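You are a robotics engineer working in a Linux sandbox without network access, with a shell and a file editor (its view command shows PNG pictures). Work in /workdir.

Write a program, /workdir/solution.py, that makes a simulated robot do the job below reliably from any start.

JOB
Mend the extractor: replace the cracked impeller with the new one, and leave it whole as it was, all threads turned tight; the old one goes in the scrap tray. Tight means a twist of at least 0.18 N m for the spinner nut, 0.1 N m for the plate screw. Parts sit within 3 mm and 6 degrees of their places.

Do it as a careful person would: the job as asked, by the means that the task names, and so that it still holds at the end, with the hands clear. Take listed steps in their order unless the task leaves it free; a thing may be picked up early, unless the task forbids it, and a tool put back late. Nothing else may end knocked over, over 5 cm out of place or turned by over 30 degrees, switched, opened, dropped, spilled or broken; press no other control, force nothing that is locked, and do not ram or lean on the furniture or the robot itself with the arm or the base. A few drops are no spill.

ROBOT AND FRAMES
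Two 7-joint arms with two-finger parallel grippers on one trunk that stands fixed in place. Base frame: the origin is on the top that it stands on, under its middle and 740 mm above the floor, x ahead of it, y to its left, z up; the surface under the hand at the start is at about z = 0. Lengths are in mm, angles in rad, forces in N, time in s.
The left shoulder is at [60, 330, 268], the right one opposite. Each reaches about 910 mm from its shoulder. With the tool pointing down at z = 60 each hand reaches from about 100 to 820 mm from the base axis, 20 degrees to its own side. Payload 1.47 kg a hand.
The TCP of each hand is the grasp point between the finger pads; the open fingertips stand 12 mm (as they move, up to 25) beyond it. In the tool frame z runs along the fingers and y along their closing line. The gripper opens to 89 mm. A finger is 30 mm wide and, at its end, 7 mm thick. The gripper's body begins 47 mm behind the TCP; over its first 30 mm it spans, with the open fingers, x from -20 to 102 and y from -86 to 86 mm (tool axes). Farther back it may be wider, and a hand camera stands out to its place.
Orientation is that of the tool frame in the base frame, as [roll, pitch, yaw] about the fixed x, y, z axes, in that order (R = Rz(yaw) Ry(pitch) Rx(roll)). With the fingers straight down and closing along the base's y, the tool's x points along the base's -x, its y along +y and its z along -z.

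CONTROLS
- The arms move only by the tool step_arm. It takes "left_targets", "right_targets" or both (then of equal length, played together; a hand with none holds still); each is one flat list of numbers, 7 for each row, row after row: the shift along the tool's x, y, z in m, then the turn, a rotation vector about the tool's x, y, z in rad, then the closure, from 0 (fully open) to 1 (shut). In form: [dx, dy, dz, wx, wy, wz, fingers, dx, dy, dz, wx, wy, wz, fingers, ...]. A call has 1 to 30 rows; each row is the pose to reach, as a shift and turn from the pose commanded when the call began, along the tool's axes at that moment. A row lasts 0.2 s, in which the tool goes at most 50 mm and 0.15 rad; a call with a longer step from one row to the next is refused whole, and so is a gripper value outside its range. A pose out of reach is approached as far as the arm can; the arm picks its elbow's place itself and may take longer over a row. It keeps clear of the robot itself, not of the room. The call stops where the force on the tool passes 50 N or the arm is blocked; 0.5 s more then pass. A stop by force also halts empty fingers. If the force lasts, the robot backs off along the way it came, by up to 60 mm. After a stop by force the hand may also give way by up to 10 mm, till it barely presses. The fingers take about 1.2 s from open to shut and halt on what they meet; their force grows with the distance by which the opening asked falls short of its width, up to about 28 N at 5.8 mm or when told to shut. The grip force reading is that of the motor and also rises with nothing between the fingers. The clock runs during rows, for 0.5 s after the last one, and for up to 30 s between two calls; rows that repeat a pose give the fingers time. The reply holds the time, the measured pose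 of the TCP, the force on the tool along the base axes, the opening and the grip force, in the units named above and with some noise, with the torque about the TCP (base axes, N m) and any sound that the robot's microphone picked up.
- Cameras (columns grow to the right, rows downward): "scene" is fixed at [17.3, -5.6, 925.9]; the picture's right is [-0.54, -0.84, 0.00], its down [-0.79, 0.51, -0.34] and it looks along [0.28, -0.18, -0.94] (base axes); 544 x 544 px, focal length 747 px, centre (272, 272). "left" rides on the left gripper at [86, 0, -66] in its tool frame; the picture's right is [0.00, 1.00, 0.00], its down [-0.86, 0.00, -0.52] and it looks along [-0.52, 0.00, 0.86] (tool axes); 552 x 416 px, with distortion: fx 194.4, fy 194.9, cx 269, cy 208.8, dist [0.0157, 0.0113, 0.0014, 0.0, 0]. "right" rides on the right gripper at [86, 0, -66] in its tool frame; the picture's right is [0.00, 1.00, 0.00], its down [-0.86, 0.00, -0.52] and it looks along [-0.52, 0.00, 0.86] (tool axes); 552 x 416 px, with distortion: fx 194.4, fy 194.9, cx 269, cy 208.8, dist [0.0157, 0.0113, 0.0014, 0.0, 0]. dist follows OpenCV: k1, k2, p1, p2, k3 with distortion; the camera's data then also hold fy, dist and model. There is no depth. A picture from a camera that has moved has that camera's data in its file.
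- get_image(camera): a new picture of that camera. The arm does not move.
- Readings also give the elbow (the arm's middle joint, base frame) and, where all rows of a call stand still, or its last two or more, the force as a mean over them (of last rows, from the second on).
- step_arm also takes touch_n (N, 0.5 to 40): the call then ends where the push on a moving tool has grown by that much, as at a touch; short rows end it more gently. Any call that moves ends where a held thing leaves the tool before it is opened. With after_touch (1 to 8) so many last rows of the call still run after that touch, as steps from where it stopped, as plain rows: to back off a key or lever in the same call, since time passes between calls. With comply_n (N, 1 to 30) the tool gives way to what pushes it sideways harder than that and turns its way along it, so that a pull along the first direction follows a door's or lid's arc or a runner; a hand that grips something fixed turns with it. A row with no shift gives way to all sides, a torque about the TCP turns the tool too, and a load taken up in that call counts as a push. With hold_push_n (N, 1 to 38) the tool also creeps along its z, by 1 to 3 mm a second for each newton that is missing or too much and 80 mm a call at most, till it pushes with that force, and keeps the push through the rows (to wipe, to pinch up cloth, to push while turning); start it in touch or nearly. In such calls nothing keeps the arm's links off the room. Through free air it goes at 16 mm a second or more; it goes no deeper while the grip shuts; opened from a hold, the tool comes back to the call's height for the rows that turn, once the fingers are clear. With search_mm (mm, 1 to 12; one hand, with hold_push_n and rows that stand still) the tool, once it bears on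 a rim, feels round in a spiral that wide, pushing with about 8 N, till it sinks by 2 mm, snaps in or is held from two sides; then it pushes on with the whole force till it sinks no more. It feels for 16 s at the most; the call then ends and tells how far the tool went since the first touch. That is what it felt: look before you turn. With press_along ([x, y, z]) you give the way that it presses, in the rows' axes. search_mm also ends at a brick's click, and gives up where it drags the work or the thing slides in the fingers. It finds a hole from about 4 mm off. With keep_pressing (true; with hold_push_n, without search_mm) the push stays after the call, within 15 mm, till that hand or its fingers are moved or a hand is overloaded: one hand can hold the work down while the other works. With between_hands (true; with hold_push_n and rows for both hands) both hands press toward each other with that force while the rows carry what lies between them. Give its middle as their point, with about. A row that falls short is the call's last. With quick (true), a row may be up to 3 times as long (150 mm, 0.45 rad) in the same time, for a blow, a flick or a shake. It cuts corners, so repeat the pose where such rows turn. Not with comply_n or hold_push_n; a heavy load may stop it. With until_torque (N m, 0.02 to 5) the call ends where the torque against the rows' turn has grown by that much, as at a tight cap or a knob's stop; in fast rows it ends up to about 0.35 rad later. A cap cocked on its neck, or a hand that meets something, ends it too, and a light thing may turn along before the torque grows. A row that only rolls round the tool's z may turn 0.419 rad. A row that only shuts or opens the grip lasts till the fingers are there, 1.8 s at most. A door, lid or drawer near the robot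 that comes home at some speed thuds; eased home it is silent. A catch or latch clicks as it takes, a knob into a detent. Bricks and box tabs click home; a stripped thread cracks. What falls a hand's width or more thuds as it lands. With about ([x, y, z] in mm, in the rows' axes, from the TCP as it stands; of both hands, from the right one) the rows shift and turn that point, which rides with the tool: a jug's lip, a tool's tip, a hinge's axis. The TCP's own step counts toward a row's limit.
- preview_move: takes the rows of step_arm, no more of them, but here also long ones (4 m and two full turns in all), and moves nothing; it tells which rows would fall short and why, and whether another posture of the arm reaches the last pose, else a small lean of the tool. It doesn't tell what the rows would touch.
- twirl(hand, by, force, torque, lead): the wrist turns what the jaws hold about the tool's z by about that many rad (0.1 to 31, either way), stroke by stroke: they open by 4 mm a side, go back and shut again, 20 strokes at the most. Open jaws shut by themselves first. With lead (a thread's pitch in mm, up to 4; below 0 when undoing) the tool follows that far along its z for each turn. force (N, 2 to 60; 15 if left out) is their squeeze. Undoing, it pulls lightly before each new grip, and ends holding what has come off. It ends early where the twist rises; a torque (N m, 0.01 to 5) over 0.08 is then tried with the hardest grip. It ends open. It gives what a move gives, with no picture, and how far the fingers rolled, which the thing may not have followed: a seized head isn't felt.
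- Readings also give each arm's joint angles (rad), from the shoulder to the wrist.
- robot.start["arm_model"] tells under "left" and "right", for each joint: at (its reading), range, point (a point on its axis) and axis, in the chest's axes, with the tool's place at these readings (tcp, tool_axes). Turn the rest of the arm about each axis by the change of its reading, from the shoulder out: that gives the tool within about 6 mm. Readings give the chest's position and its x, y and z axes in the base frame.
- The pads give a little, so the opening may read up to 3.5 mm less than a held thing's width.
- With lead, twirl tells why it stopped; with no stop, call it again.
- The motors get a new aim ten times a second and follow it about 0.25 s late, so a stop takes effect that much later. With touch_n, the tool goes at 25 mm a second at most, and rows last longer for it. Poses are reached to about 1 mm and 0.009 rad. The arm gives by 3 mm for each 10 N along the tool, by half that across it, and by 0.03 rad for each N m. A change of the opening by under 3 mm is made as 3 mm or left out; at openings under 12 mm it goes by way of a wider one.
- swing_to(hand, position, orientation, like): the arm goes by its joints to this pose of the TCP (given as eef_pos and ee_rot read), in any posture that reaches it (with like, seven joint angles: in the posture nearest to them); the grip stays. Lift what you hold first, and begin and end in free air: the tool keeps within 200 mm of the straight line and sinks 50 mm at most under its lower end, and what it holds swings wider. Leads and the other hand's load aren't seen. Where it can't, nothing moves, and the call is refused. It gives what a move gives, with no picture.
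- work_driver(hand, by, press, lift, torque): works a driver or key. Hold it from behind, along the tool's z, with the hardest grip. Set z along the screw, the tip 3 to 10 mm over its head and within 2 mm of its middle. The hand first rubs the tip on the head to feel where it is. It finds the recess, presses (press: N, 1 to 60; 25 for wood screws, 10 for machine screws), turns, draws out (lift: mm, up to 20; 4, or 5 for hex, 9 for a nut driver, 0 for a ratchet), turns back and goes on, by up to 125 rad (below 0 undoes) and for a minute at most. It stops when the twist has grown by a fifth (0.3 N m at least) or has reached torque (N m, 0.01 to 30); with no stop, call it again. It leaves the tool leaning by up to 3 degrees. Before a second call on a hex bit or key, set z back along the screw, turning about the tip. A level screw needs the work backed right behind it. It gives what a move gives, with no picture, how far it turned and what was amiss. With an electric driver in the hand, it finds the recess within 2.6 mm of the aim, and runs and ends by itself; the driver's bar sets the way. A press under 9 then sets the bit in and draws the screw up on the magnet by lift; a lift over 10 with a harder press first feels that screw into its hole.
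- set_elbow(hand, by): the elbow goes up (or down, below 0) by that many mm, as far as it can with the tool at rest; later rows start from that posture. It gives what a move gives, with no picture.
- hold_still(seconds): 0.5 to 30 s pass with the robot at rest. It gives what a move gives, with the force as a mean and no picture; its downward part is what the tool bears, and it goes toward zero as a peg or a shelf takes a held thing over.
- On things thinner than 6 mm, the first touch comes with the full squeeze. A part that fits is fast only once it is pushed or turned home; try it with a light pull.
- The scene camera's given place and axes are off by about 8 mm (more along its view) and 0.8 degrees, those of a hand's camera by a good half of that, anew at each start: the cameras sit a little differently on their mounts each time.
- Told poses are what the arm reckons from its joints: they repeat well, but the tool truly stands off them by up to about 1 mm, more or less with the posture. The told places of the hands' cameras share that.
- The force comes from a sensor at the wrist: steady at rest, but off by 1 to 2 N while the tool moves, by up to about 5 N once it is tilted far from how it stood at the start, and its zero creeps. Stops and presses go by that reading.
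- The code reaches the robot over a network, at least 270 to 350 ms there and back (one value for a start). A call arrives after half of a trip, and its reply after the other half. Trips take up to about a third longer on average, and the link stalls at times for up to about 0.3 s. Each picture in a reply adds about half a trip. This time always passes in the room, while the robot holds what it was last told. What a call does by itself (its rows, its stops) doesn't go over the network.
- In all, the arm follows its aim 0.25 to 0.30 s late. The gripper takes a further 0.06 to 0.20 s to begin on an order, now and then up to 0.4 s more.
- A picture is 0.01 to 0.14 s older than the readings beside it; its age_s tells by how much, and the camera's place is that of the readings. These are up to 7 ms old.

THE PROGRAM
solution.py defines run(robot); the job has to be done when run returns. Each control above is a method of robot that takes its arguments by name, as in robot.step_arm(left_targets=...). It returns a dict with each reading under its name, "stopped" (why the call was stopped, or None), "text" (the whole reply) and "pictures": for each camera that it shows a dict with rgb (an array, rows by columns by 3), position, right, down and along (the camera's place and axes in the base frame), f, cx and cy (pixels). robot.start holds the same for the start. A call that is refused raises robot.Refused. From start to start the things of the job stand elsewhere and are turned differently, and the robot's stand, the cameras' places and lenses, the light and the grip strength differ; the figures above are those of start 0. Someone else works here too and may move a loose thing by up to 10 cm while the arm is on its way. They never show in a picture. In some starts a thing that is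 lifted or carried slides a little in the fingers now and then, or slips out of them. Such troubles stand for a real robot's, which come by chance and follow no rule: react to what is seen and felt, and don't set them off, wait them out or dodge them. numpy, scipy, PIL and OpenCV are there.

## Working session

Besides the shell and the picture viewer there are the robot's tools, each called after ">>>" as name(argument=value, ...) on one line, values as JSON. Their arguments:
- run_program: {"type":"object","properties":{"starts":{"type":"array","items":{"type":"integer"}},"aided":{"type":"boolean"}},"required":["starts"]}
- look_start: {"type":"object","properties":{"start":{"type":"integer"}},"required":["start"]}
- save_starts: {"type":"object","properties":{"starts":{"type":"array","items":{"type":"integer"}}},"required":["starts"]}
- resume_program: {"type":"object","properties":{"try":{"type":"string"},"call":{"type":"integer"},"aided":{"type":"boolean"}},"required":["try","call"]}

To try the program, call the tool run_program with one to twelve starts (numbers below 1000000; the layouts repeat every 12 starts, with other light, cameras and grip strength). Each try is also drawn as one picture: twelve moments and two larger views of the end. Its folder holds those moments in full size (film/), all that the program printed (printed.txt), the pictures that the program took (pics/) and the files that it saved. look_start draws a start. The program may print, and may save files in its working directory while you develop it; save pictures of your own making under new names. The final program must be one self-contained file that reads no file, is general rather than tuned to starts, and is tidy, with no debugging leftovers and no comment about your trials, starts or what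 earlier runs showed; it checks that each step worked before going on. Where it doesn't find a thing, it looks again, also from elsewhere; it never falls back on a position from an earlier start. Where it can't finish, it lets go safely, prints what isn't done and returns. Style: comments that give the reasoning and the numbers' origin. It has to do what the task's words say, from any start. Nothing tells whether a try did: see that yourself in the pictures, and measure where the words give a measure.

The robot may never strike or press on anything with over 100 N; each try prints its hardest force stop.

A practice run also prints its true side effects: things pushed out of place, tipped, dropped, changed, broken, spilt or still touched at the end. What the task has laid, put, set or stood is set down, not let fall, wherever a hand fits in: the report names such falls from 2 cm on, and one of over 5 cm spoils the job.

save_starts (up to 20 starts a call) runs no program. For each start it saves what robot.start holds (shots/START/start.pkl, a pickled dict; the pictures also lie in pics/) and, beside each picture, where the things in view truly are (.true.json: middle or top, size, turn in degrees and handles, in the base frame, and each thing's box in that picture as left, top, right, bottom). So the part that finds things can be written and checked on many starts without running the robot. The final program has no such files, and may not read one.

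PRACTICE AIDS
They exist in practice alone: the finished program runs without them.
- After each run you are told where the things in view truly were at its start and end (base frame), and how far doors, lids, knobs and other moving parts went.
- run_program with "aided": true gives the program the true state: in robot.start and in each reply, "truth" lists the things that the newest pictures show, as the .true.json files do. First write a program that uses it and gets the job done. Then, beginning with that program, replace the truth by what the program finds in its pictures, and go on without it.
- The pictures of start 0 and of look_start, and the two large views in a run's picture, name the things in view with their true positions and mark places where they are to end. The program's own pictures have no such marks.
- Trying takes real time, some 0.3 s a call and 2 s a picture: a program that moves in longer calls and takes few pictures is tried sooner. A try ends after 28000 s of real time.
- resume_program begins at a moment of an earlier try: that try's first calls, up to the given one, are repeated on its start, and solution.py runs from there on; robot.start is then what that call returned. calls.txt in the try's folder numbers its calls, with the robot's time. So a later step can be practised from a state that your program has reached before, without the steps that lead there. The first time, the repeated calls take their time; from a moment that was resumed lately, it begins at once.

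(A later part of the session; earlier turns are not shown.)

View /workdir/runs/035_start51/film.png

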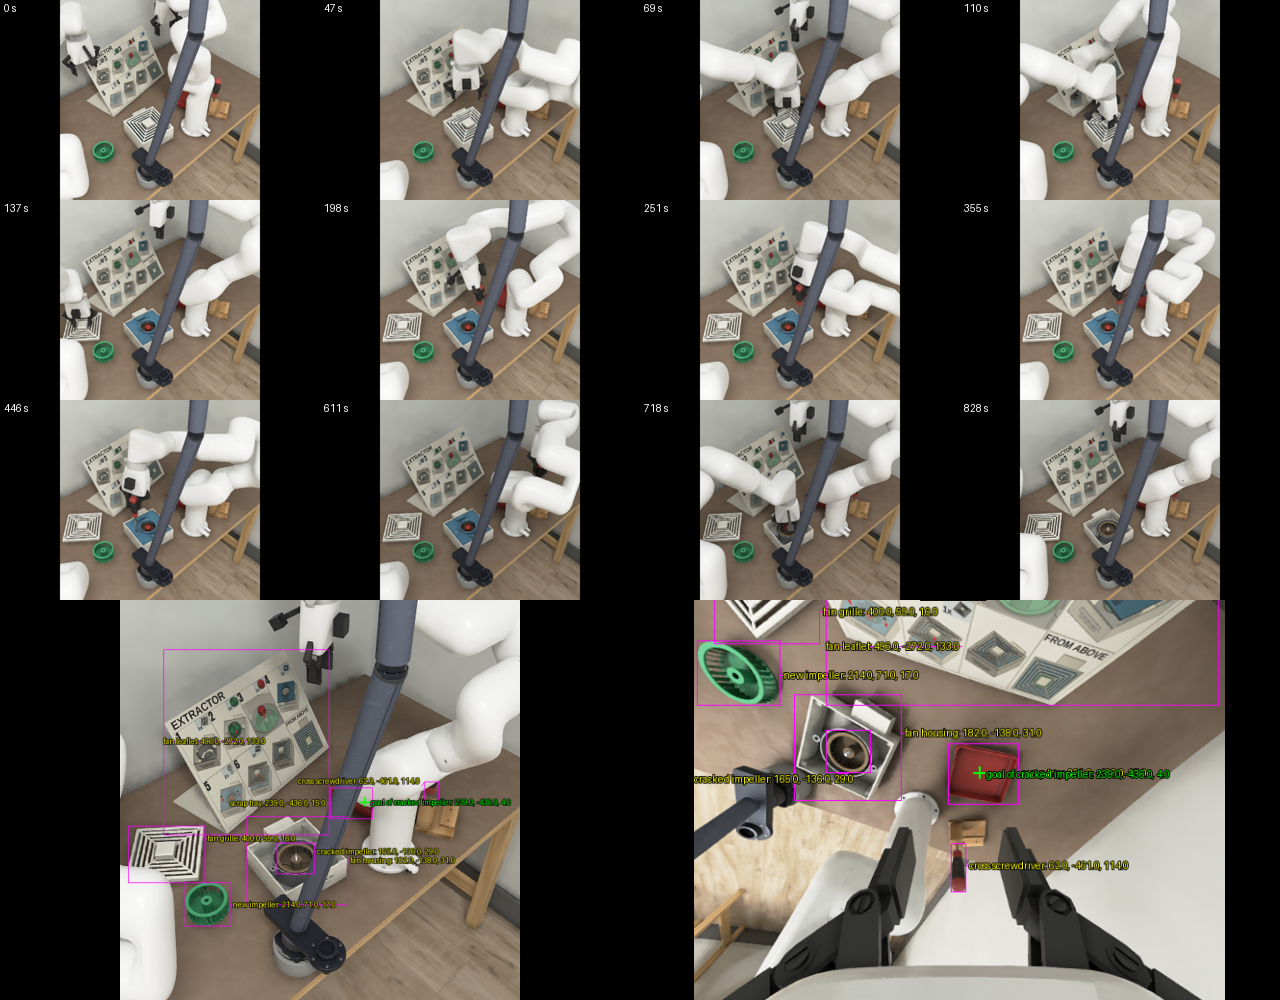

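```bash
cd /workdir && wc -l src/*.py && cat src/a_geo.py src/d_room.py
```

```text
   94 src/a_geo.py
  275 src/b_see.py
   40 src/c_parts.py
  247 src/d_room.py
  152 src/e_arm.py
  215 src/f_hands.py
  550 src/g_job.py
 1573 total
"""Mends the extractor fan: grille, plate screws, plate, spinner nut and cracked impeller come
off, the new impeller goes on, and everything goes back in the reverse order.

Lengths are in mm, angles in rad, forces in N, torques in N m.
A tool pose is [x, y, z, yaw, lean x, lean y]: the fingers point down, the hand's camera stands
toward the azimuth yaw, and the wrist is then tipped toward (lean x, lean y) by that vector's
length. A thing's pose is [x, y, z, yaw] of the middle of its underside.
"""
from itertools import islice

import cv2
import numpy as np
from scipy import ndimage
from scipy.optimize import least_squares
from scipy.spatial import cKDTree
from scipy.spatial.distance import cdist
from scipy.spatial.transform import Rotation

QUARTER = np.pi / 2
OPEN = 89.0
FLIP = np.diag([1.0, -1.0, -1.0])  # from a pose's axes (z up) to the tool's (z along the fingers)


class Trouble(Exception):
    """A step did not work."""


# ---------------------------------------------------------------------------------- geometry

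def wrap(angle, period=2 * np.pi):
    return (angle + period / 2) % period - period / 2


def heading(angle):
    return np.array([np.cos(angle), np.sin(angle)])


def pose(xy, z, yaw, lean=(0.0, 0.0)):
    return np.array([xy[0], xy[1], z, yaw, lean[0], lean[1]], float)


def at_height(p, z):
    p = np.array(p, float)
    p[..., 2] = z
    return p


def tipping(lean):
    """Rotations that tip the vertical toward each lean vector."""
    flat = np.reshape(lean, (-1, 2))
    turns = Rotation.from_rotvec(np.c_[-flat[:, 1], flat[:, 0], np.zeros(len(flat))])
    return turns.as_matrix().reshape(np.shape(lean)[:-1] + (3, 3))


def frame(p):
    """The axes of one pose or many, as columns, with z up."""
    c, s = np.cos(p[..., 3]), np.sin(p[..., 3])
    o = np.zeros_like(c)
    return tipping(p[..., 4:6]) @ np.stack([c, -s, o, s, c, o, o, o, o + 1], -1).reshape(c.shape + (3, 3))


def pose_of(position, axes, near_yaw):
    """The pose with these axes; of the yaws a full turn apart, the one nearest near_yaw."""
    lean = axes[:2, 2] / np.sinc(np.arccos(np.clip(axes[2, 2], -1, 1)) / np.pi)
    x = tipping(lean).T @ axes[:, 0]
    return pose(position, position[2], near_yaw + wrap(np.arctan2(x[1], x[0]) - near_yaw), lean)


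def place(p, points):
    """Points given in the axes of pose p, in the base frame."""
    return p[:3] + np.asarray(points, float) @ frame(p).T


def compose(a, b):
    """Pose b, given in the axes of pose a, in the base frame."""
    return pose_of(place(a, b[:3]), frame(a) @ frame(b), a[3] + b[3])


def inverse(p):
    return pose_of(-p[:3] @ frame(p), frame(p).T, -p[3])


def line(a, b, step=30.0, turn=0.13):
    """Poses from a (left out) to b, at most step mm and turn rad apart."""
    d = b - a
    n = max(1, np.linalg.norm(d[:3]) / step, np.linalg.norm(d[3:]) / turn)
    n = int(np.ceil(n - 1e-9))
    return a + d * np.arange(1, n + 1)[:, None] / n


def polyline(points, step=30.0, turn=0.13):
    return np.vstack([line(a, b, step, turn) for a, b in zip(points[:-1], points[1:])])


# ---------------------------------------------------------------------------------- the room

MAP = grid((160, 0), (500, 760), 5, 0)  # all of the table that a hand can reach
EASEL = (210.0, 193.0, 265.0)  # the leaflet's easel: half width, depth, height


def table_map(views):
    """Which cells of MAP show bare table, and which were seen at all.

    The table's colour is the commonest one ahead of the robot. Ratios of colours stay the same
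    in shadow, and tell it from the stand and everything white. The floor is much like it, so the
    map ends where the smooth area does: at the step in brightness along the table's edges.
    """
    ahead = (MAP[..., 0] > 100) & (MAP[..., 0] < 340) & (np.abs(MAP[..., 1]) < 450)
    seen, bare, smooth = np.zeros((3, *MAP.shape[:2]))
    for view in views:
        pixels = view.project(MAP)
        visible = view.sees(pixels)
        image = np.log(cv2.GaussianBlur(view.rgb, (0, 0), 1.2) + 5)
        steps = view.sample(cv2.morphologyEx(image[..., 1], cv2.MORPH_GRADIENT, np.ones((5, 5))), pixels)
        red, green, blue = np.moveaxis(view.sample(image, pixels), -1, 0)
        colour = np.stack([red - green, green - blue, green], -1)
        off = colour - np.median(colour[visible & ahead], 0)
        alike = visible & np.all(np.abs(off - [0.01, 0.01, -0.25]) < [0.055, 0.08, 0.8], -1)
        seen += visible
        bare += alike
        smooth += alike & (steps < 0.09)

    def area(votes):  # a cell may be hidden from most sides
        cells = ndimage.binary_opening(votes >= np.maximum(0.3 * seen, 1), np.ones((4, 4)))
        labels, _ = ndimage.label(cells)
        return np.isin(labels, labels[ahead & cells])

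    core = area(smooth)
    rows, columns = (np.flatnonzero(core.sum(axis) > 35) for axis in (1, 0))
    bounds = np.zeros_like(core)
    bounds[rows[0]:rows[-1] + 1, columns[0]:columns[-1] + 1] = True
    return area(bare * bounds), seen > 0


def find_easel(table, seen):
    """The middle of the easel's front foot, with yaw pointing to its back, and the match's score.

    In the table map it is the one straight-edged blank of its width with table on three sides.
    """
    signs = np.where(table, -1, 1).astype(np.float32) * seen
    spots = grid((0, 0), 260, 5, 0)
    best = (0.0, None)
    for yaw in np.arange(0, 2 * np.pi, 0.04):
        x, y = np.moveaxis(np.abs((spots @ frame(pose((0, 0), 0, yaw)))[..., :2] - [40, 0]), -1, 0)
        inside = (x < 40) & (y < EASEL[0])
        front = ~inside & (y < EASEL[0]) & (x < 70) & (spots[..., :2] @ heading(yaw) < 0)
        ends = (x < 40) & (y >= EASEL[0]) & (y < EASEL[0] + 40)
        shape = inside / inside.sum() - 0.6 * front / front.sum() - 0.4 * ends / ends.sum()
        match = cv2.filter2D(signs, -1, shape.astype(np.float32) / 2, borderType=cv2.BORDER_CONSTANT)
        cell = np.unravel_index(match.argmax(), match.shape)
        if match[cell] > best[0]:
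            best = (float(match[cell]), pose(MAP[cell], 0, yaw))
    return best[1], best[0]


def find_stand(views, stand):
    """The stand's pose, and in how many pictures the driver shows in it.

    The driver is the one upright thing that is red at its cap, dark below and red again at its
    collar. The stand's base then lies on that side of it where the pictures show most wood.
    """
    votes = 0
    for view in views:
        pixels = [view.project(MAP + [0, 0, z]) for z in (205, 160, 124)]
        cap, shank, collar = (view.sample(view.plane("red"), p) for p in pixels)
        dark = 110 + view.sample(view.plane("dark"), pixels[1])
        likeness = np.min([cap / 70, collar / 50, dark / 30, (30 - shank) / 20], 0).clip(0, 1) * view.sees(pixels[0])
        votes += cv2.blur(cv2.dilate(cv2.blur(np.float32(likeness), (3, 3)), np.ones((4, 4), np.uint8)), (4, 4))
    bore = MAP[np.unravel_index(votes.argmax(), votes.shape)]
    base = grid((0, 0), stand.half - 5, 8, 12).reshape(-1, 3)

    def wood(at):
        pixels = [(view, view.project(place(at, base))) for view in views]
        return np.mean(np.concatenate([[0]] + [view.sample(view.plane("wood"), p)[view.sees(p)] for view, p in pixels]))

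    poses = [compose(pose(bore, 0, yaw), pose(np.negative(BORE), 0, 0)) for yaw in np.arange(-np.pi, np.pi, 0.1)]
    return max(poses, key=wood), float(votes.max())


def find_spout(views, at):
    """Of the four quarter turns of the fan's pose, the one that puts the spout where the pictures show it."""
    x, y, half_x, half_y, top = SPOUT
    spots = grid((x, y + 8), (half_x + 14, half_y + 6), 3, top).reshape(-1, 3)
    out = np.max(np.abs(spots[:, :2] - [x, y]) - [half_x, half_y], 1)

    def contrast(turned):
        gains = [0]
        for view in views:
            pixels = view.project(place(turned, spots))
            white, seen = view.sample(view.plane("white"), pixels), view.sees(pixels)
            if seen.mean() > 0.8:
                gains.append(white[seen & (out < -4)].mean() - white[seen & (out > 4)].mean())
        return np.mean(gains)

    return max((at + [0, 0, 0, k * QUARTER, 0, 0] for k in range(4)), key=contrast)


def hand_balls(width):
    """Balls (x, y, height over the TCP, radius) that fill the hand, its camera and the wrist."""
    side, tip = width / 2, 15 - finger_reach(width)
    return np.array([(0, s * y, z, r) for s in (-1, 1) for y, z, r in
                     ((side, tip, 15), (side + 8, 22, 16), (side + 22, 47, 22), (34, 85, 32))]
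                    + [(0, 0, 78, 42), (0, 0, 125, 48), (0, 0, 175, 48), (0, 0, 235, 52),
                       (86, 0, 70, 22), (60, 0, 108, 18)], float)


def arm_balls(arm, poses, width):
    """Centres (pose, ball, xyz) and radii of balls on the hand and the forearm, and the arm's slack.

    The slack is how far each pose lies inside the arm's range, in mm or the like. The wrist
    stands 247 over the TCP and 76 toward the shoulder; upper arm and forearm are 298 and 351
    long, and the elbow's stop keeps the wrist 100 from the shoulder.
    """
    axes, hand = frame(poses), hand_balls(width)
    up = axes[..., 2]
    wrist = poses[:, :3] + 247 * up
    out = (wrist - arm.shoulder) * [1, 1, 0]
    radius = np.linalg.norm(out, axis=1)
    out /= radius[:, None] + 1e-9
    azimuth = np.arctan2(out[:, 1], out[:, 0])
    wrist -= 76 * (out - np.sum(out * up, 1, keepdims=True) * up)
    offset = wrist - arm.shoulder
    span = np.linalg.norm(offset, axis=1)
    rise = (np.arctan2(offset[:, 2], np.sum(offset * out, 1))
            + np.arccos(np.clip((298 ** 2 + span ** 2 - 351 ** 2) / (2 * 298 * span), -1, 1)))
    elbow = arm.shoulder + 298 * (np.cos(rise)[:, None] * out + np.sin(rise)[:, None] * [0, 0, 1])
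    forearm = wrist[:, None] + np.linspace(0, 1, 5)[:, None] * (elbow - wrist)[:, None]
    centres = np.concatenate([poses[:, None, :3] + hand[:, :3] @ axes.transpose(0, 2, 1), forearm], 1)
    twist = np.abs(poses[:, 3] - azimuth)
    slack = np.min([640 - span, span - 98, radius - 90, 100 * (3.3 - twist), 100 * (2.7 - np.abs(azimuth))], 0)
    return centres, np.r_[hand[:, 3], np.full(5, 58.0)], slack


def rod_distance(points, a, b):
    a, along = np.array(a, float), np.subtract(b, a)
    t = np.clip((points - a) @ along / (along @ along), 0, 1)
    return np.linalg.norm(points - a - t[..., None] * along, axis=-1)


class Room:
    """Everything that a hand or its load must keep clear of."""

    def __init__(self, arms, parts):
        self.arms, self.parts = arms, parts
        self.easel = self.table = None
        self.sides = (-np.inf, np.inf)

    def survey(self, views):
        """Maps the table's top and the easel, once the parts are known."""
        self.easel, self.sides = None, (-np.inf, np.inf)
        self.table, seen = table_map(views)
        easel, score = find_easel(self.table, seen & (self.distance(MAP) > 20))
        self.easel = easel if score > 0.72 else None
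        across = MAP[self.table.any(1), 0, 1]
        self.sides = across.min(), across.max()

    def on_table(self, points, near):
        """Whether the points lie on bare table, or on what the fan at near hides of it."""
        cells = np.clip(np.round((points[:, :2] - MAP[0, 0, :2]) / 5).astype(int), 0, np.array(MAP.shape[1::-1]) - 1)
        return np.all(self.table[cells[:, 1], cells[:, 0]] | (np.linalg.norm(points[:, :2] - near[:2], axis=1) < 135))

    def distance(self, points, near=None):
        """From points to the nearest fixture or part, but for held parts and those stacked at near."""
        gaps = []
        boxes = [(pose((0, 0), 0, 0), (-22, 0, 84, 45, 112))]  # the foot and plate of the robot's mast
        for part in self.parts:
            held = any(arm.load is part for arm in self.arms)
            if part.pose is not None and not held and (near is None or np.hypot(*(part.pose - near)[:2]) > 30):
                boxes += [(part.pose, box) for box in part.boxes]
        for at, (x, y, half_x, half_y, top) in boxes:
            flat = points[..., :2] - at[:2]
            out = np.stack([np.abs(flat @ heading(at[3]) - x) - half_x,
                            np.abs(flat @ heading(at[3] + QUARTER) - y) - half_y, points[..., 2] - at[2] - top])
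            gaps.append(np.linalg.norm(np.maximum(out, 0), axis=0) + np.minimum(out.max(0), 0))
        if self.easel is not None:
            half, depth, height = EASEL
            flat = points[..., :2] - self.easel[:2]
            back, aside = flat @ heading(self.easel[3]), flat @ heading(self.easel[3] + QUARTER)
            over = (points[..., 2] * depth - back * height) / np.hypot(depth, height)
            gaps.append(np.max([np.abs(aside) - half, over, -back, points[..., 2] - height], 0) - 5)
        gaps.append(rod_distance(points, (0, 0, 100), (-150, 0, 800)) - 24)  # the mast's pole
        gaps += [rod_distance(points, arm.shoulder * [1, 1, 0], arm.shoulder + [0, 0, 20]) - 66 for arm in self.arms]
        gaps += [points[..., 1] - self.sides[0], self.sides[1] - points[..., 1]]  # a wall may stand there
        return np.min(gaps, 0)

    def clearance(self, arm, poses, width, near=None, other=None, with_load=False):
        """How much room the arm has in each pose, with the other hand at rest or at (pose, width)."""
        poses = np.atleast_2d(poses)
        centres, radii, slack = arm_balls(arm, poses, width)
        if with_load and arm.load is not None:
            outline = place(arm.held, arm.load.outline)
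            centres = np.concatenate([poses[:, None, :3] + outline @ frame(poses).transpose(0, 2, 1), centres], 1)
            radii = np.r_[np.zeros(len(outline)), radii]
        other_pose, other_width = other or (arm.other.rest, OPEN)
        theirs, sizes, _ = arm_balls(arm.other, other_pose[None], other_width)
        # Its upper arm starts from a link that stands out toward the robot's middle.
        link = arm.other.shoulder + [*(80 * heading(arm.other.azimuth(other_pose) - arm.other.side * QUARTER)), 5]
        theirs = np.vstack([theirs[0], np.linspace(link, theirs[0, -1], 4)])
        between = cdist(centres.reshape(-1, 3), theirs) - np.r_[sizes, np.full(4, 60)]
        gaps = np.minimum(self.distance(centres, near), between.min(1).reshape(centres.shape[:2])) - radii
        return np.minimum(gaps.min(1), slack)

    def routes(self, arm, start, goal, width, other):
        """Clear ways past the other hand at (pose, width) as lists of corners, the quickest first; low ones for a load."""
        def room(poses):
            return self.clearance(arm, poses, width, other=other, with_load=True).min()

        margin = min(12.0, room([start, goal]) - 1)
        top = max(start[2], goal[2])
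        levels = [top] + [z for z in np.arange(100, 420, 40.0) if z > top + 10]
        ways = [[start, goal], [start, at_height(start, goal[2]), goal], [start, at_height(goal, start[2]), goal]]
        widest = max(abs(start[1]), abs(goal[1]), 330)
        for z in levels:
            ends = at_height(start, z), at_height(goal, z)
            ways.append([start, *ends, goal])
            for x in (150, 230, 310, 390):
                for y in np.arange(-480.0, 481, 80):
                    if abs(y) <= widest:
                        for yaw in ((start[3] + goal[3]) / 2, arm.azimuth((x, y))):
                            ways.append([start, ends[0], pose((x, y), z, yaw), ends[1], goal])

        def cost(way):
            steps = np.diff(way, axis=0)
            rows = np.maximum(np.linalg.norm(steps[:, :3], axis=1) / 40, np.linalg.norm(steps[:, 3:], axis=1) / 0.14)
            return np.sum(rows + 1.5 * (rows > 0)) + (way[1][2] / 15 if arm.load is not None and len(way) > 3 else 0)

        for way in sorted(ways, key=cost):
            if room(way) >= margin and room(polyline(way, 15, 0.15)) >= margin:
                yield way

    def free_spots(self, arm, part, near):
        """Places on bare table for the part, within easy reach of the arm, nearest to near first."""
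        size = np.linalg.norm(part.outline, axis=1).max()
        room = ndimage.distance_transform_edt(np.pad(self.table, 1))[1:-1, 1:-1][::4, ::4] * 5
        spots = MAP[::4, ::4]
        room = np.minimum(room, self.distance(spots))
        reach = np.linalg.norm(spots[..., :2] - arm.shoulder[:2], axis=-1)
        spots = spots[(room > max(size + 10, 60)) & (reach > 220) & (reach < 620) & (spots[..., 0] > 80)]
        return spots[np.argsort(np.linalg.norm(spots[:, :2] - near[:2], axis=1))]
```

```bash
cd /workdir && cat src/e_arm.py src/c_parts.py
```

```text
# ---------------------------------------------------------------------------------- the arms

class Arm:
    """One arm: turns absolute poses into the relative rows of step_arm and keeps the readings.

    aim is the pose last commanded; load is the part in the fingers and held its pose in the hand.
    """

    def __init__(self, robot, name):
        self.robot, self.name, self.reply = robot, name, robot.start
        model = robot.start["arm_model"][name]
        self.shoulder = np.add(robot.start["chest position"], model["point"][0])
        self.side = np.sign(self.shoulder[1])
        self.rest = pose((300, 330 * self.side), 390, -0.45 * self.side)
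        # Which way round the wrist is wound shows only in the last joint's reading.
        wound = self.azimuth(self.read("eef_pos")) - model["axis"][0][2] * self.read("joint angles")[6]
        self.aim = pose((0, 0), 0, wound)
        self.aim = self.pose
        self.opening = OPEN
        self.mount = np.zeros(6)
        self.load = self.held = self.other = None

    def read(self, key):
        return np.array(self.reply[f"{self.name}_{key}"], float)

    @property
    def pose(self):
        axes = Rotation.from_euler("xyz", self.read("ee_rot")).as_matrix() @ FLIP
        return pose_of(self.read("eef_pos"), axes, self.aim[3])

    @property
    def width(self):
        return float(self.read("grip_width"))

    @property
    def push(self):
        """The force with which the tool bears down; below 0 it pulls."""
        return float(self.read("ft_force")[2])

    def azimuth(self, point):
        return np.arctan2(point[1] - self.shoulder[1], point[0] - self.shoulder[0])

    def unwound(self, point, yaw):
        """Of the yaws a full turn apart, the one that twists the wrist least at that point."""
        return self.azimuth(point) + wrap(yaw - self.azimuth(point))

    def carrying(self, poses):
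        """The tool poses that put the load at these poses."""
        grip = inverse(self.held)
        return np.reshape([compose(p, grip) for p in np.atleast_2d(poses)], np.shape(poses))

    def load_pose(self):
        return compose(self.pose, self.held)

    @property
    def load_yaw(self):
        return compose(self.aim, self.held)[3]

    def rows(self, poses):
        start = frame(self.aim) @ FLIP
        shifts = (poses[:, :3] - self.aim[:3]) @ start / 1000
        turns = Rotation.from_matrix(start.T @ frame(poses) @ FLIP).as_rotvec()
        # A rotation vector flips at half a turn; the rows must run on through it.
        flipped = turns[:, 2] * (poses[:, 3] - self.aim[3]) > 1
        turns[flipped] *= 1 - 2 * np.pi / np.linalg.norm(turns[flipped], axis=1, keepdims=True)
        return {self.name + "_targets": np.c_[shifts, turns, np.full(len(poses), 1 - self.opening / OPEN)].ravel().tolist()}

    def reaches(self, way):
        """Whether the arm can go from its aim along these corners."""
        for count in (30, 12):
            poses = polyline([self.aim, *way], 40, 0.5)
            poses = poses[np.unique(np.linspace(0, len(poses) - 1, count).round().astype(int))]
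            try:
                return "would fall short" not in self.robot.preview_move(**self.rows(poses))["text"]
            except self.robot.Refused:
                pass
        return False

    def play(self, poses, **options):
        """Goes through the poses; tells whether a touch or twist that was asked for ended it."""
        poses = np.array(poses, ndmin=2)
        for batch in np.array_split(poses, np.ceil(len(poses) / 30)):
            path = [self.aim, *batch]
            if "hold_push_n" in options:
                options["press_along"] = (-frame(self.aim)[2] @ FLIP).tolist()
            self.reply = self.robot.step_arm(**self.rows(batch), **options)
            stopped, self.aim = self.reply["stopped"], batch[-1].copy()
            if stopped or "out of reach" in self.reply["text"]:
                # After a touch the commanded pose lies on the path; after other stops it is the measured one.
                path = polyline(path, 0.5)
                off = path - self.pose
                self.aim = path[np.argmin(np.linalg.norm(off[:, :3], axis=1) + 20 * np.abs(wrap(off[:, 3])))]
                if not stopped or "row's line" not in stopped:
                    self.aim = self.pose
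                if not stopped or "asked" not in stopped:
                    raise Trouble(f"{self.name} hand: {stopped or 'a pose was out of reach'}")
                return True
            if "hold_push_n" in options:  # the push stays, and the arm gives by 0.3 mm for each N
                poses[:, 2] += self.pose[2] - 0.3 * self.push - self.aim[2]
                self.aim = batch[-1].copy()
            elif np.linalg.norm(self.read("ft_force")) < 2:
                self.aim += 0.25 * (self.pose - self.aim)  # wears off what earlier stops left unknown
        return False

    def move(self, goal, step=30.0, **options):
        return self.play(line(self.aim, goal, step), **options)

    def rise(self, by, step=20.0, **options):
        return self.move(at_height(self.aim, self.aim[2] + by), step, **options)

    def wait(self, rows=3, **options):
        self.play([self.aim] * rows, **options)

    def align(self, goal):
        """Comes down to a pose in free air, and once more where the joints' play left the load off it."""
        point, aim = (0, 0, 0) if self.load is None else self.held[:3], goal
        for _ in range(3):
            self.play([*line(self.aim, at_height(aim, aim[2] + 3), 15), aim, aim])
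            miss = place(goal, point) - place(self.pose, point)
            if np.hypot(*miss[:2]) < 0.5:
                break
            aim = self.aim + 0.8 * np.r_[miss, goal[3] - self.pose[3], 0, 0]

    def grip(self, opening):
        if opening != self.opening:
            self.opening = opening
            self.play(self.aim)

    def roll(self, axis, yaw, step, climb=0.0, rest=1, **options):
        """Turns the load to this yaw about the upright axis, step rad a row at most, and rests for some rows."""
        start = compose(self.aim, self.held)
        ends = pose(axis, start[2], start[3]), pose(axis, start[2] + climb, yaw)
        rows = self.carrying(line(*ends, turn=step))
        try:
            return self.play([*rows, *[rows[-1]] * rest], **options)
        except self.robot.Refused:  # only a tool that rolls about its own z may take steps over 0.15 rad
            if step <= 0.14:
                raise
            return self.roll(axis, yaw, 0.14, climb, rest, **options)

    def look(self):
        return View(self.robot.get_image(camera=self.name)["pictures"][self.name], self.pose, self.width, self.mount)

    def twist(self, samples=1):
        """The torque on the tool about the vertical, as a mean."""
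        readings = [self.read("moment")[2]]
        for _ in range(samples - 1):
            self.wait(2)
            readings.append(self.read("moment")[2])
        return float(np.mean(readings))


# Measures of the extractor and its driver, taken from close pictures and by touch.
PLATE_TOP, SHAFT_TOP, RIM, SPOUT_TOP, POST_TOP, TRAY_FLOOR = 56.0, 54.0, 62.0, 52.0, 85.0, 4.0
SPOUT = (22.0, 97.0, 35.0, 17.0, SPOUT_TOP)  # on the housing's +y side
SCREWS = ((61.2, 0.0), (-61.2, 0.0))
SCREW_IN, SCREW_OUT = 57.0, 63.0  # height of the driver's tip in a screw that is tight or free
SCREW_RECESS, SCREW_PITCH = 3.0, 1.0
NUT_PITCH, NUT_TURNS = 1.25, 6.4
BORE = (-33.0, 27.5)  # the driver's place in its stand


def make_parts():
    louvres = [Edge(square(half, 15.8), "white", 6.0) for half in (63.05, 51.7, 40.3, 29.1)]
    # The driver's edges are those of its red cap and collar, on the flat (+x) that faces the camera.
    handle = [Edge(mirrored([(15.6, y, 189.4) for y in (5.5, 7, 8.5)], (1, 0, 0)), "red"),
              Edge(mirrored([(10.3, y, 125.2) for y in (1, 3, 5)], (-1, 0, 0)), "red"),
              Edge(mirrored([(9.0, y, 103.0) for y in (1, 2.5, 4)], (1, 0, 0)), "red"),
              Edge(mirrored([(x, 14.8, 197.0) for x in (2, 5, 8)], (0, 1, 0)), "red"),
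              Edge(mirrored([(3.0, 11.9, z) for z in (108, 112)], (0, 1, 0)), "red")]
    return [
        Part("housing", 80, RIM, QUARTER, [Edge(square(78, RIM, 20), "white", 4.0)], extra=[SPOUT]),
        Part("grille", 80, 32, QUARTER, louvres + [Edge(square(21, 31, 6), "white")], (43, 0, 42, 62), 57.7),
        Part("plate", 75.5, 15, QUARTER, [Edge(square(75.5, 4, 20), "blue", foot=square(75.5, 0, 20))],
             (20.5, QUARTER / 2, 82, OPEN), 52.0),
        Part("nut", 14, 20, 0, [Edge(ring(13, 17), "red", foot=ring(14, 0))], (30, 0, 27.6, 44), 42.0),
        Part("old impeller", 44, 34, 0, [Edge(ring(39.75, 34), "white", 8.5)], (38, 0, 23.3, 38), 12.0),
        Part("new impeller", 44, 34, 0, [Edge(ring(39.75, 34), "green", 8.5)], (38, 0, 23.3, 38), 12.0),
        Part("tray", (75, 65), 30, np.pi, [Edge(square((75, 65), 30), "red", foot=square((72, 62), 0))]),
        Part("stand", (55, 47.5), 32, np.pi, [Edge(square((55, 47.5), 12), "wood", foot=square((55, 47.5), 0))],
             extra=[(*BORE, 18, 18, POST_TOP)]),
        Part("driver", 17, 205, QUARTER, handle, (172, 0, 31.7, 55), 12.0),
    ]


# Marks that are measured from close up: the end of the driver's shaft, a screw's head, the stand's bore.
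TIP = [Edge(mirrored([(0.3, y, 0) for y in (0.2, 0.5, 0.8, 1.1)], (1, 0, 0)), "dark"),
       Edge(mirrored([(0, 2.7, z) for z in (6, 7.5, 9, 10.5)], (0, 1, 0)), "dark")]
SCREW_HEAD = Part("screw", 4.7, 3, 0, [Edge(ring(4.7, 2, count=16), "steel")])
BORE_MOUTH = Part("bore", 3.1, 0, 0, [Edge(ring(3.1, 0, count=16), "dark")])
```

```bash
cd /workdir && cat src/f_hands.py
```

```text
# ---------------------------------------------------------------------------------- handling

HOVER = 66.0  # over a grip: the fingertips then clear even the driver's cap
CARRY = 78.0  # a load's underside on its way: over the housing's rim and every loose part
AGREE = 0.5   # share of a part's edge points that must agree for it to count as seen


class Hands:
    """Finding, fetching, carrying and placing the parts, with whichever arm has the room."""

    def __init__(self, robot):
        left, right = self.arms = Arm(robot, "left"), Arm(robot, "right")
        left.other, right.other = right, left
        parts = make_parts()
        self.housing, self.grille, self.plate, self.nut, self.old, self.new, self.tray, self.stand, self.driver = parts
        self.room = Room(self.arms, parts)
        self.closed = True

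    def where(self, part):
        """A part has a pose of its own only while it lies out of its place."""
        if part.pose is not None:
            return part.pose.copy()
        if part is self.driver:
            return compose(self.stand.pose, pose(BORE, part.home, 0))
        return at_height(self.housing.pose, part.home)

    # ------------------------------------------------------------------------------ moving

    def travel(self, arm, goal, opening=None, then=(), alone=True):
        """Takes the hand to goal, if there is a clear way and the poses after it are in reach too."""
        if alone:
            self.retire(arm.other)
        other = arm.other.aim, arm.other.width
        for way in islice(self.room.routes(arm, arm.aim, goal, max(arm.width, opening or 0), other), 8):
            if arm.reaches([*way[1:], *then]):
                arm.opening = arm.opening if opening is None else opening
                # Each corner is held for a row, for the arm follows late and would cut it.
                legs = [[*line(a, b, 25 if arm.load else 40, 0.14), b] for a, b in zip(way, way[1:]) if np.any(a != b)]
                arm.play(sum(legs, []) + [goal])
                return True
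        return False

    def retire(self, arm):
        if np.linalg.norm(arm.aim[:3] - arm.rest[:3]) > 10 and not self.travel(arm, arm.rest, alone=False):
            raise Trouble(f"the {arm.name} hand has no way back to its rest")

    # ------------------------------------------------------------------------------ looking

    def look(self, arm):
        """A picture without what the load hides."""
        view = arm.look()
        if arm.load:
            outline = arm.load.outline
            view.hide(place(arm.load_pose(), np.vstack([outline, outline + [0, 0, arm.load.height]])))
        return view

    def outlooks(self, arm, near):
        """Pictures from where the hand is, then from higher up and from other sides."""
        yield self.look(arm)
        for turn in (0.7, -0.7, 2.0, -2.0):
            goal = pose(near, 300, arm.azimuth(near) + turn)
            if self.room.clearance(arm, goal, OPEN)[0] > 10 and self.travel(arm, goal):
                yield self.look(arm)

    def locate(self, arm, part):
        """Measures where the part, or what it sits in, now is; someone may have moved it by 100 mm."""
        if part.pose is None:
            return self.locate(arm, self.stand if part is self.driver else self.housing)
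        shape = self.grille if part is self.housing and self.closed else part
        last, views = at_height(part.pose, part.pose[2] + (shape.home if shape is not part else 0)), []
        for view in self.outlooks(arm, last):
            views.append(view)
            guess, _ = search(views, shape, last[2], last, 130 * len(views) ** 0.5)
            guess[3] = last[3] + (wrap(guess[3] - last[3], shape.period) if shape.period else 0)
            found, share = max((fit(views, shape, start) for start in (last, guess)), key=lambda result: result[1])
            if share > AGREE:
                part.pose = at_height(found, part.pose[2])
                return None
        raise Trouble(f"the {part.name} is not to be seen")

    def check_load(self, arm):
        """Measures how the load lies in the fingers, where it may have slid."""
        part = arm.load
        view = arm.look()
        # In the tool's axes: it can slide along and turn about the closing line, but hardly across it.
        tries = [fit([view], part, compose(view.tool, arm.held + [x, 0, 0, 0, 0, 0]), part.play, 10) for x in (0, -6, 6)]
        found, share = max(tries, key=lambda result: result[1])
        if abs(arm.width - part.grip_width) > 4 or share < 0.4:
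            raise Trouble(f"the {part.name} is not in the hand as it should be")
        arm.held = compose(inverse(view.tool), found)

    # ------------------------------------------------------------------------------ gripping

    def grips(self, arm, part, at, lean=0.0):
        """Tool poses that grip the part at that pose, the room that each has, and how handy each is."""
        height = at[2] + part.grip_height + 12 * lean  # a leaning fingertip dips with its corner
        yaws = arm.unwound(at, at[3] + part.grip_turn + np.arange(0, 6.28, part.period or np.pi / 8))
        tools = np.array([pose(at, height, yaw, lean * heading(yaw)) for yaw in yaws])
        room = np.min([self.room.clearance(arm, tools + [0, 0, up, 0, 0, 0], part.opening, at) for up in (0, 90)], 0)
        strain = 4 * np.abs(yaws - arm.azimuth(at)) + np.abs(np.hypot(*(at[:2] - arm.shoulder[:2])) - 320) / 40
        return tools, room, np.minimum(room, 30) - strain

    def choices(self, part, *ends, lean=0.0):
        """Ways (arm, tool pose) to grip the part that will also do at the end poses, the best first."""
        found = []
        for arm in self.arms:
            tools, room, merit = self.grips(arm, part, self.where(part), lean)
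            for end in ends:  # a round part may be turned at will on its way
                _, end_room, end_merit = self.grips(arm, part, end, lean)
                room = np.minimum(room, end_room if part.period else end_room.max())
                merit = merit + (end_merit if part.period else end_merit.max())
            at_work = np.linalg.norm(arm.aim[:3] - arm.rest[:3]) > 10
            found += [(m + 5 * at_work, arm, tool) for m, r, tool in zip(merit, room, tools) if r > 5]
        return [way[1:] for way in sorted(found, key=lambda way: -way[0])]

    def fetch(self, part, choices):
        """Grips the part in the first of choices() that can be reached; returns the arm."""
        for _ in range(4):
            before = self.where(part)
            for arm, tool in islice(choices(), 6):
                if self.travel(arm, at_height(tool, tool[2] + HOVER), part.opening, [tool]):
                    break
            else:
                raise Trouble(f"no hand can reach the {part.name}")
            grip = compose(inverse(before), tool)
            self.locate(arm, part)
            tool = compose(self.where(part), grip)
            tool[3] = arm.aim[3] + wrap(tool[3] - arm.aim[3])
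            hover = at_height(tool, tool[2] + HOVER)
            if np.linalg.norm(hover[:3] - arm.aim[:3]) > 12 or abs(hover[3] - arm.aim[3]) > 0.15:
                continue  # it isn't where it was: choose and look again
            arm.align(hover)
            if not arm.rise(-HOVER, 5, touch_n=5):
                arm.grip(0)
                if abs(arm.width - part.grip_width) < 3:
                    at = self.where(part)
                    if part is self.driver or not part.period:  # these count their yaw from the hand's
                        at[3] = tool[3]
                    arm.load, arm.held = part, compose(inverse(tool), at)
                    arm.held[3] = wrap(arm.held[3])
                    return arm
                arm.grip(part.opening)
            arm.move(hover, 10)
        raise Trouble(f"the fingers don't get hold of the {part.name}")

    def lift(self, arm, to=CARRY):
        """Lifts the load, the first 24 mm gently and only while nothing holds it back."""
        if arm.rise(24, 2.5, touch_n=7):
            raise Trouble(f"the {arm.load.name} doesn't come free")
        arm.load.pose = None
        arm.rise(max(to - arm.load_pose()[2], 1), 12)

    # ------------------------------------------------------------------------------ placing

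    def stance(self, arm, at):
        """The load's pose for being put at that pose, with the yaw that suits the arm."""
        at = np.array(at, float)
        if arm.load.period:
            at[3] = arm.unwound(at, at[3] - arm.held[3]) + arm.held[3]
        else:
            tools, _, merit = self.grips(arm, arm.load, at)
            at[3] = tools[merit.argmax(), 3]
        return at

    def bring(self, arm, at, height=CARRY):
        """Carries the load to that height over the pose."""
        return self.travel(arm, arm.carrying(at_height(at, height)), then=[arm.carrying(at)])

    def lower(self, arm, at, force=3.0):
        """Lowers the load till it bears on something; returns how far it then is over that pose."""
        arm.rise(at[2] - 4 - arm.load_pose()[2], 4, touch_n=force)
        return arm.load_pose()[2] - at[2]

    def wiggle(self, arm, radius, twist=0.0, force=3.0):
        """Presses lightly and goes once round a small circle, so that the load finds its way in."""
        angles = np.linspace(0, 2 * np.pi, 17)
        steps = np.zeros((17, 6))
        steps[:, :2], steps[:, 3] = heading(angles).T, twist * np.sin(3 * angles)
        arm.play([*(arm.aim + radius * steps), arm.aim], hold_push_n=force)

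    def seat(self, arm, at, above, slack=2.5):
        """Lowers the load into a close fit from that height; where it hangs on the rim, it is wiggled in."""
        arm.align(arm.carrying(at_height(at, above)))
        twist = 0.014 if arm.load in (self.plate, self.grille) else 0  # 1 mm at their edges
        for radius in (1.0, 1.5, 2.2, 3.0):
            if self.lower(arm, at) < slack:
                return
            self.wiggle(arm, radius, twist)
        if self.lower(arm, at) > slack:
            raise Trouble(f"the {arm.load.name} doesn't go into its place")

    def release(self, arm, loose_at=None):
        """Lets go; a part that isn't in its place keeps its pose, at the height loose_at."""
        part, at = arm.load, arm.load_pose()
        part.pose = None if loose_at is None else pose(at, loose_at, at[3])
        arm.load = None
        arm.grip(part.opening)
        arm.rise(HOVER, 15)

    def park(self, arm):
        """Sets the load down on a free spot of the table."""
        part = arm.load
        for spot in self.room.free_spots(arm, part, arm.aim)[::3]:
            at = pose(spot, 0, arm.azimuth(spot) + arm.held[3])
            tools = arm.carrying([at, at_height(at, CARRY)])
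            if self.room.clearance(arm, tools, OPEN).min() > 25 and self.bring(arm, at):
                self.check_load(arm)
                arm.move(arm.carrying(at_height(at, 50)), 15)
                if self.lower(arm, at) < 6:
                    return self.release(arm, 0)
                arm.move(arm.carrying(at_height(at, CARRY)), 15)
                self.room.table &= np.linalg.norm(MAP - spot, axis=-1) > part.half[0]  # something lies there
        raise Trouble(f"there is no free spot for the {part.name}")
```

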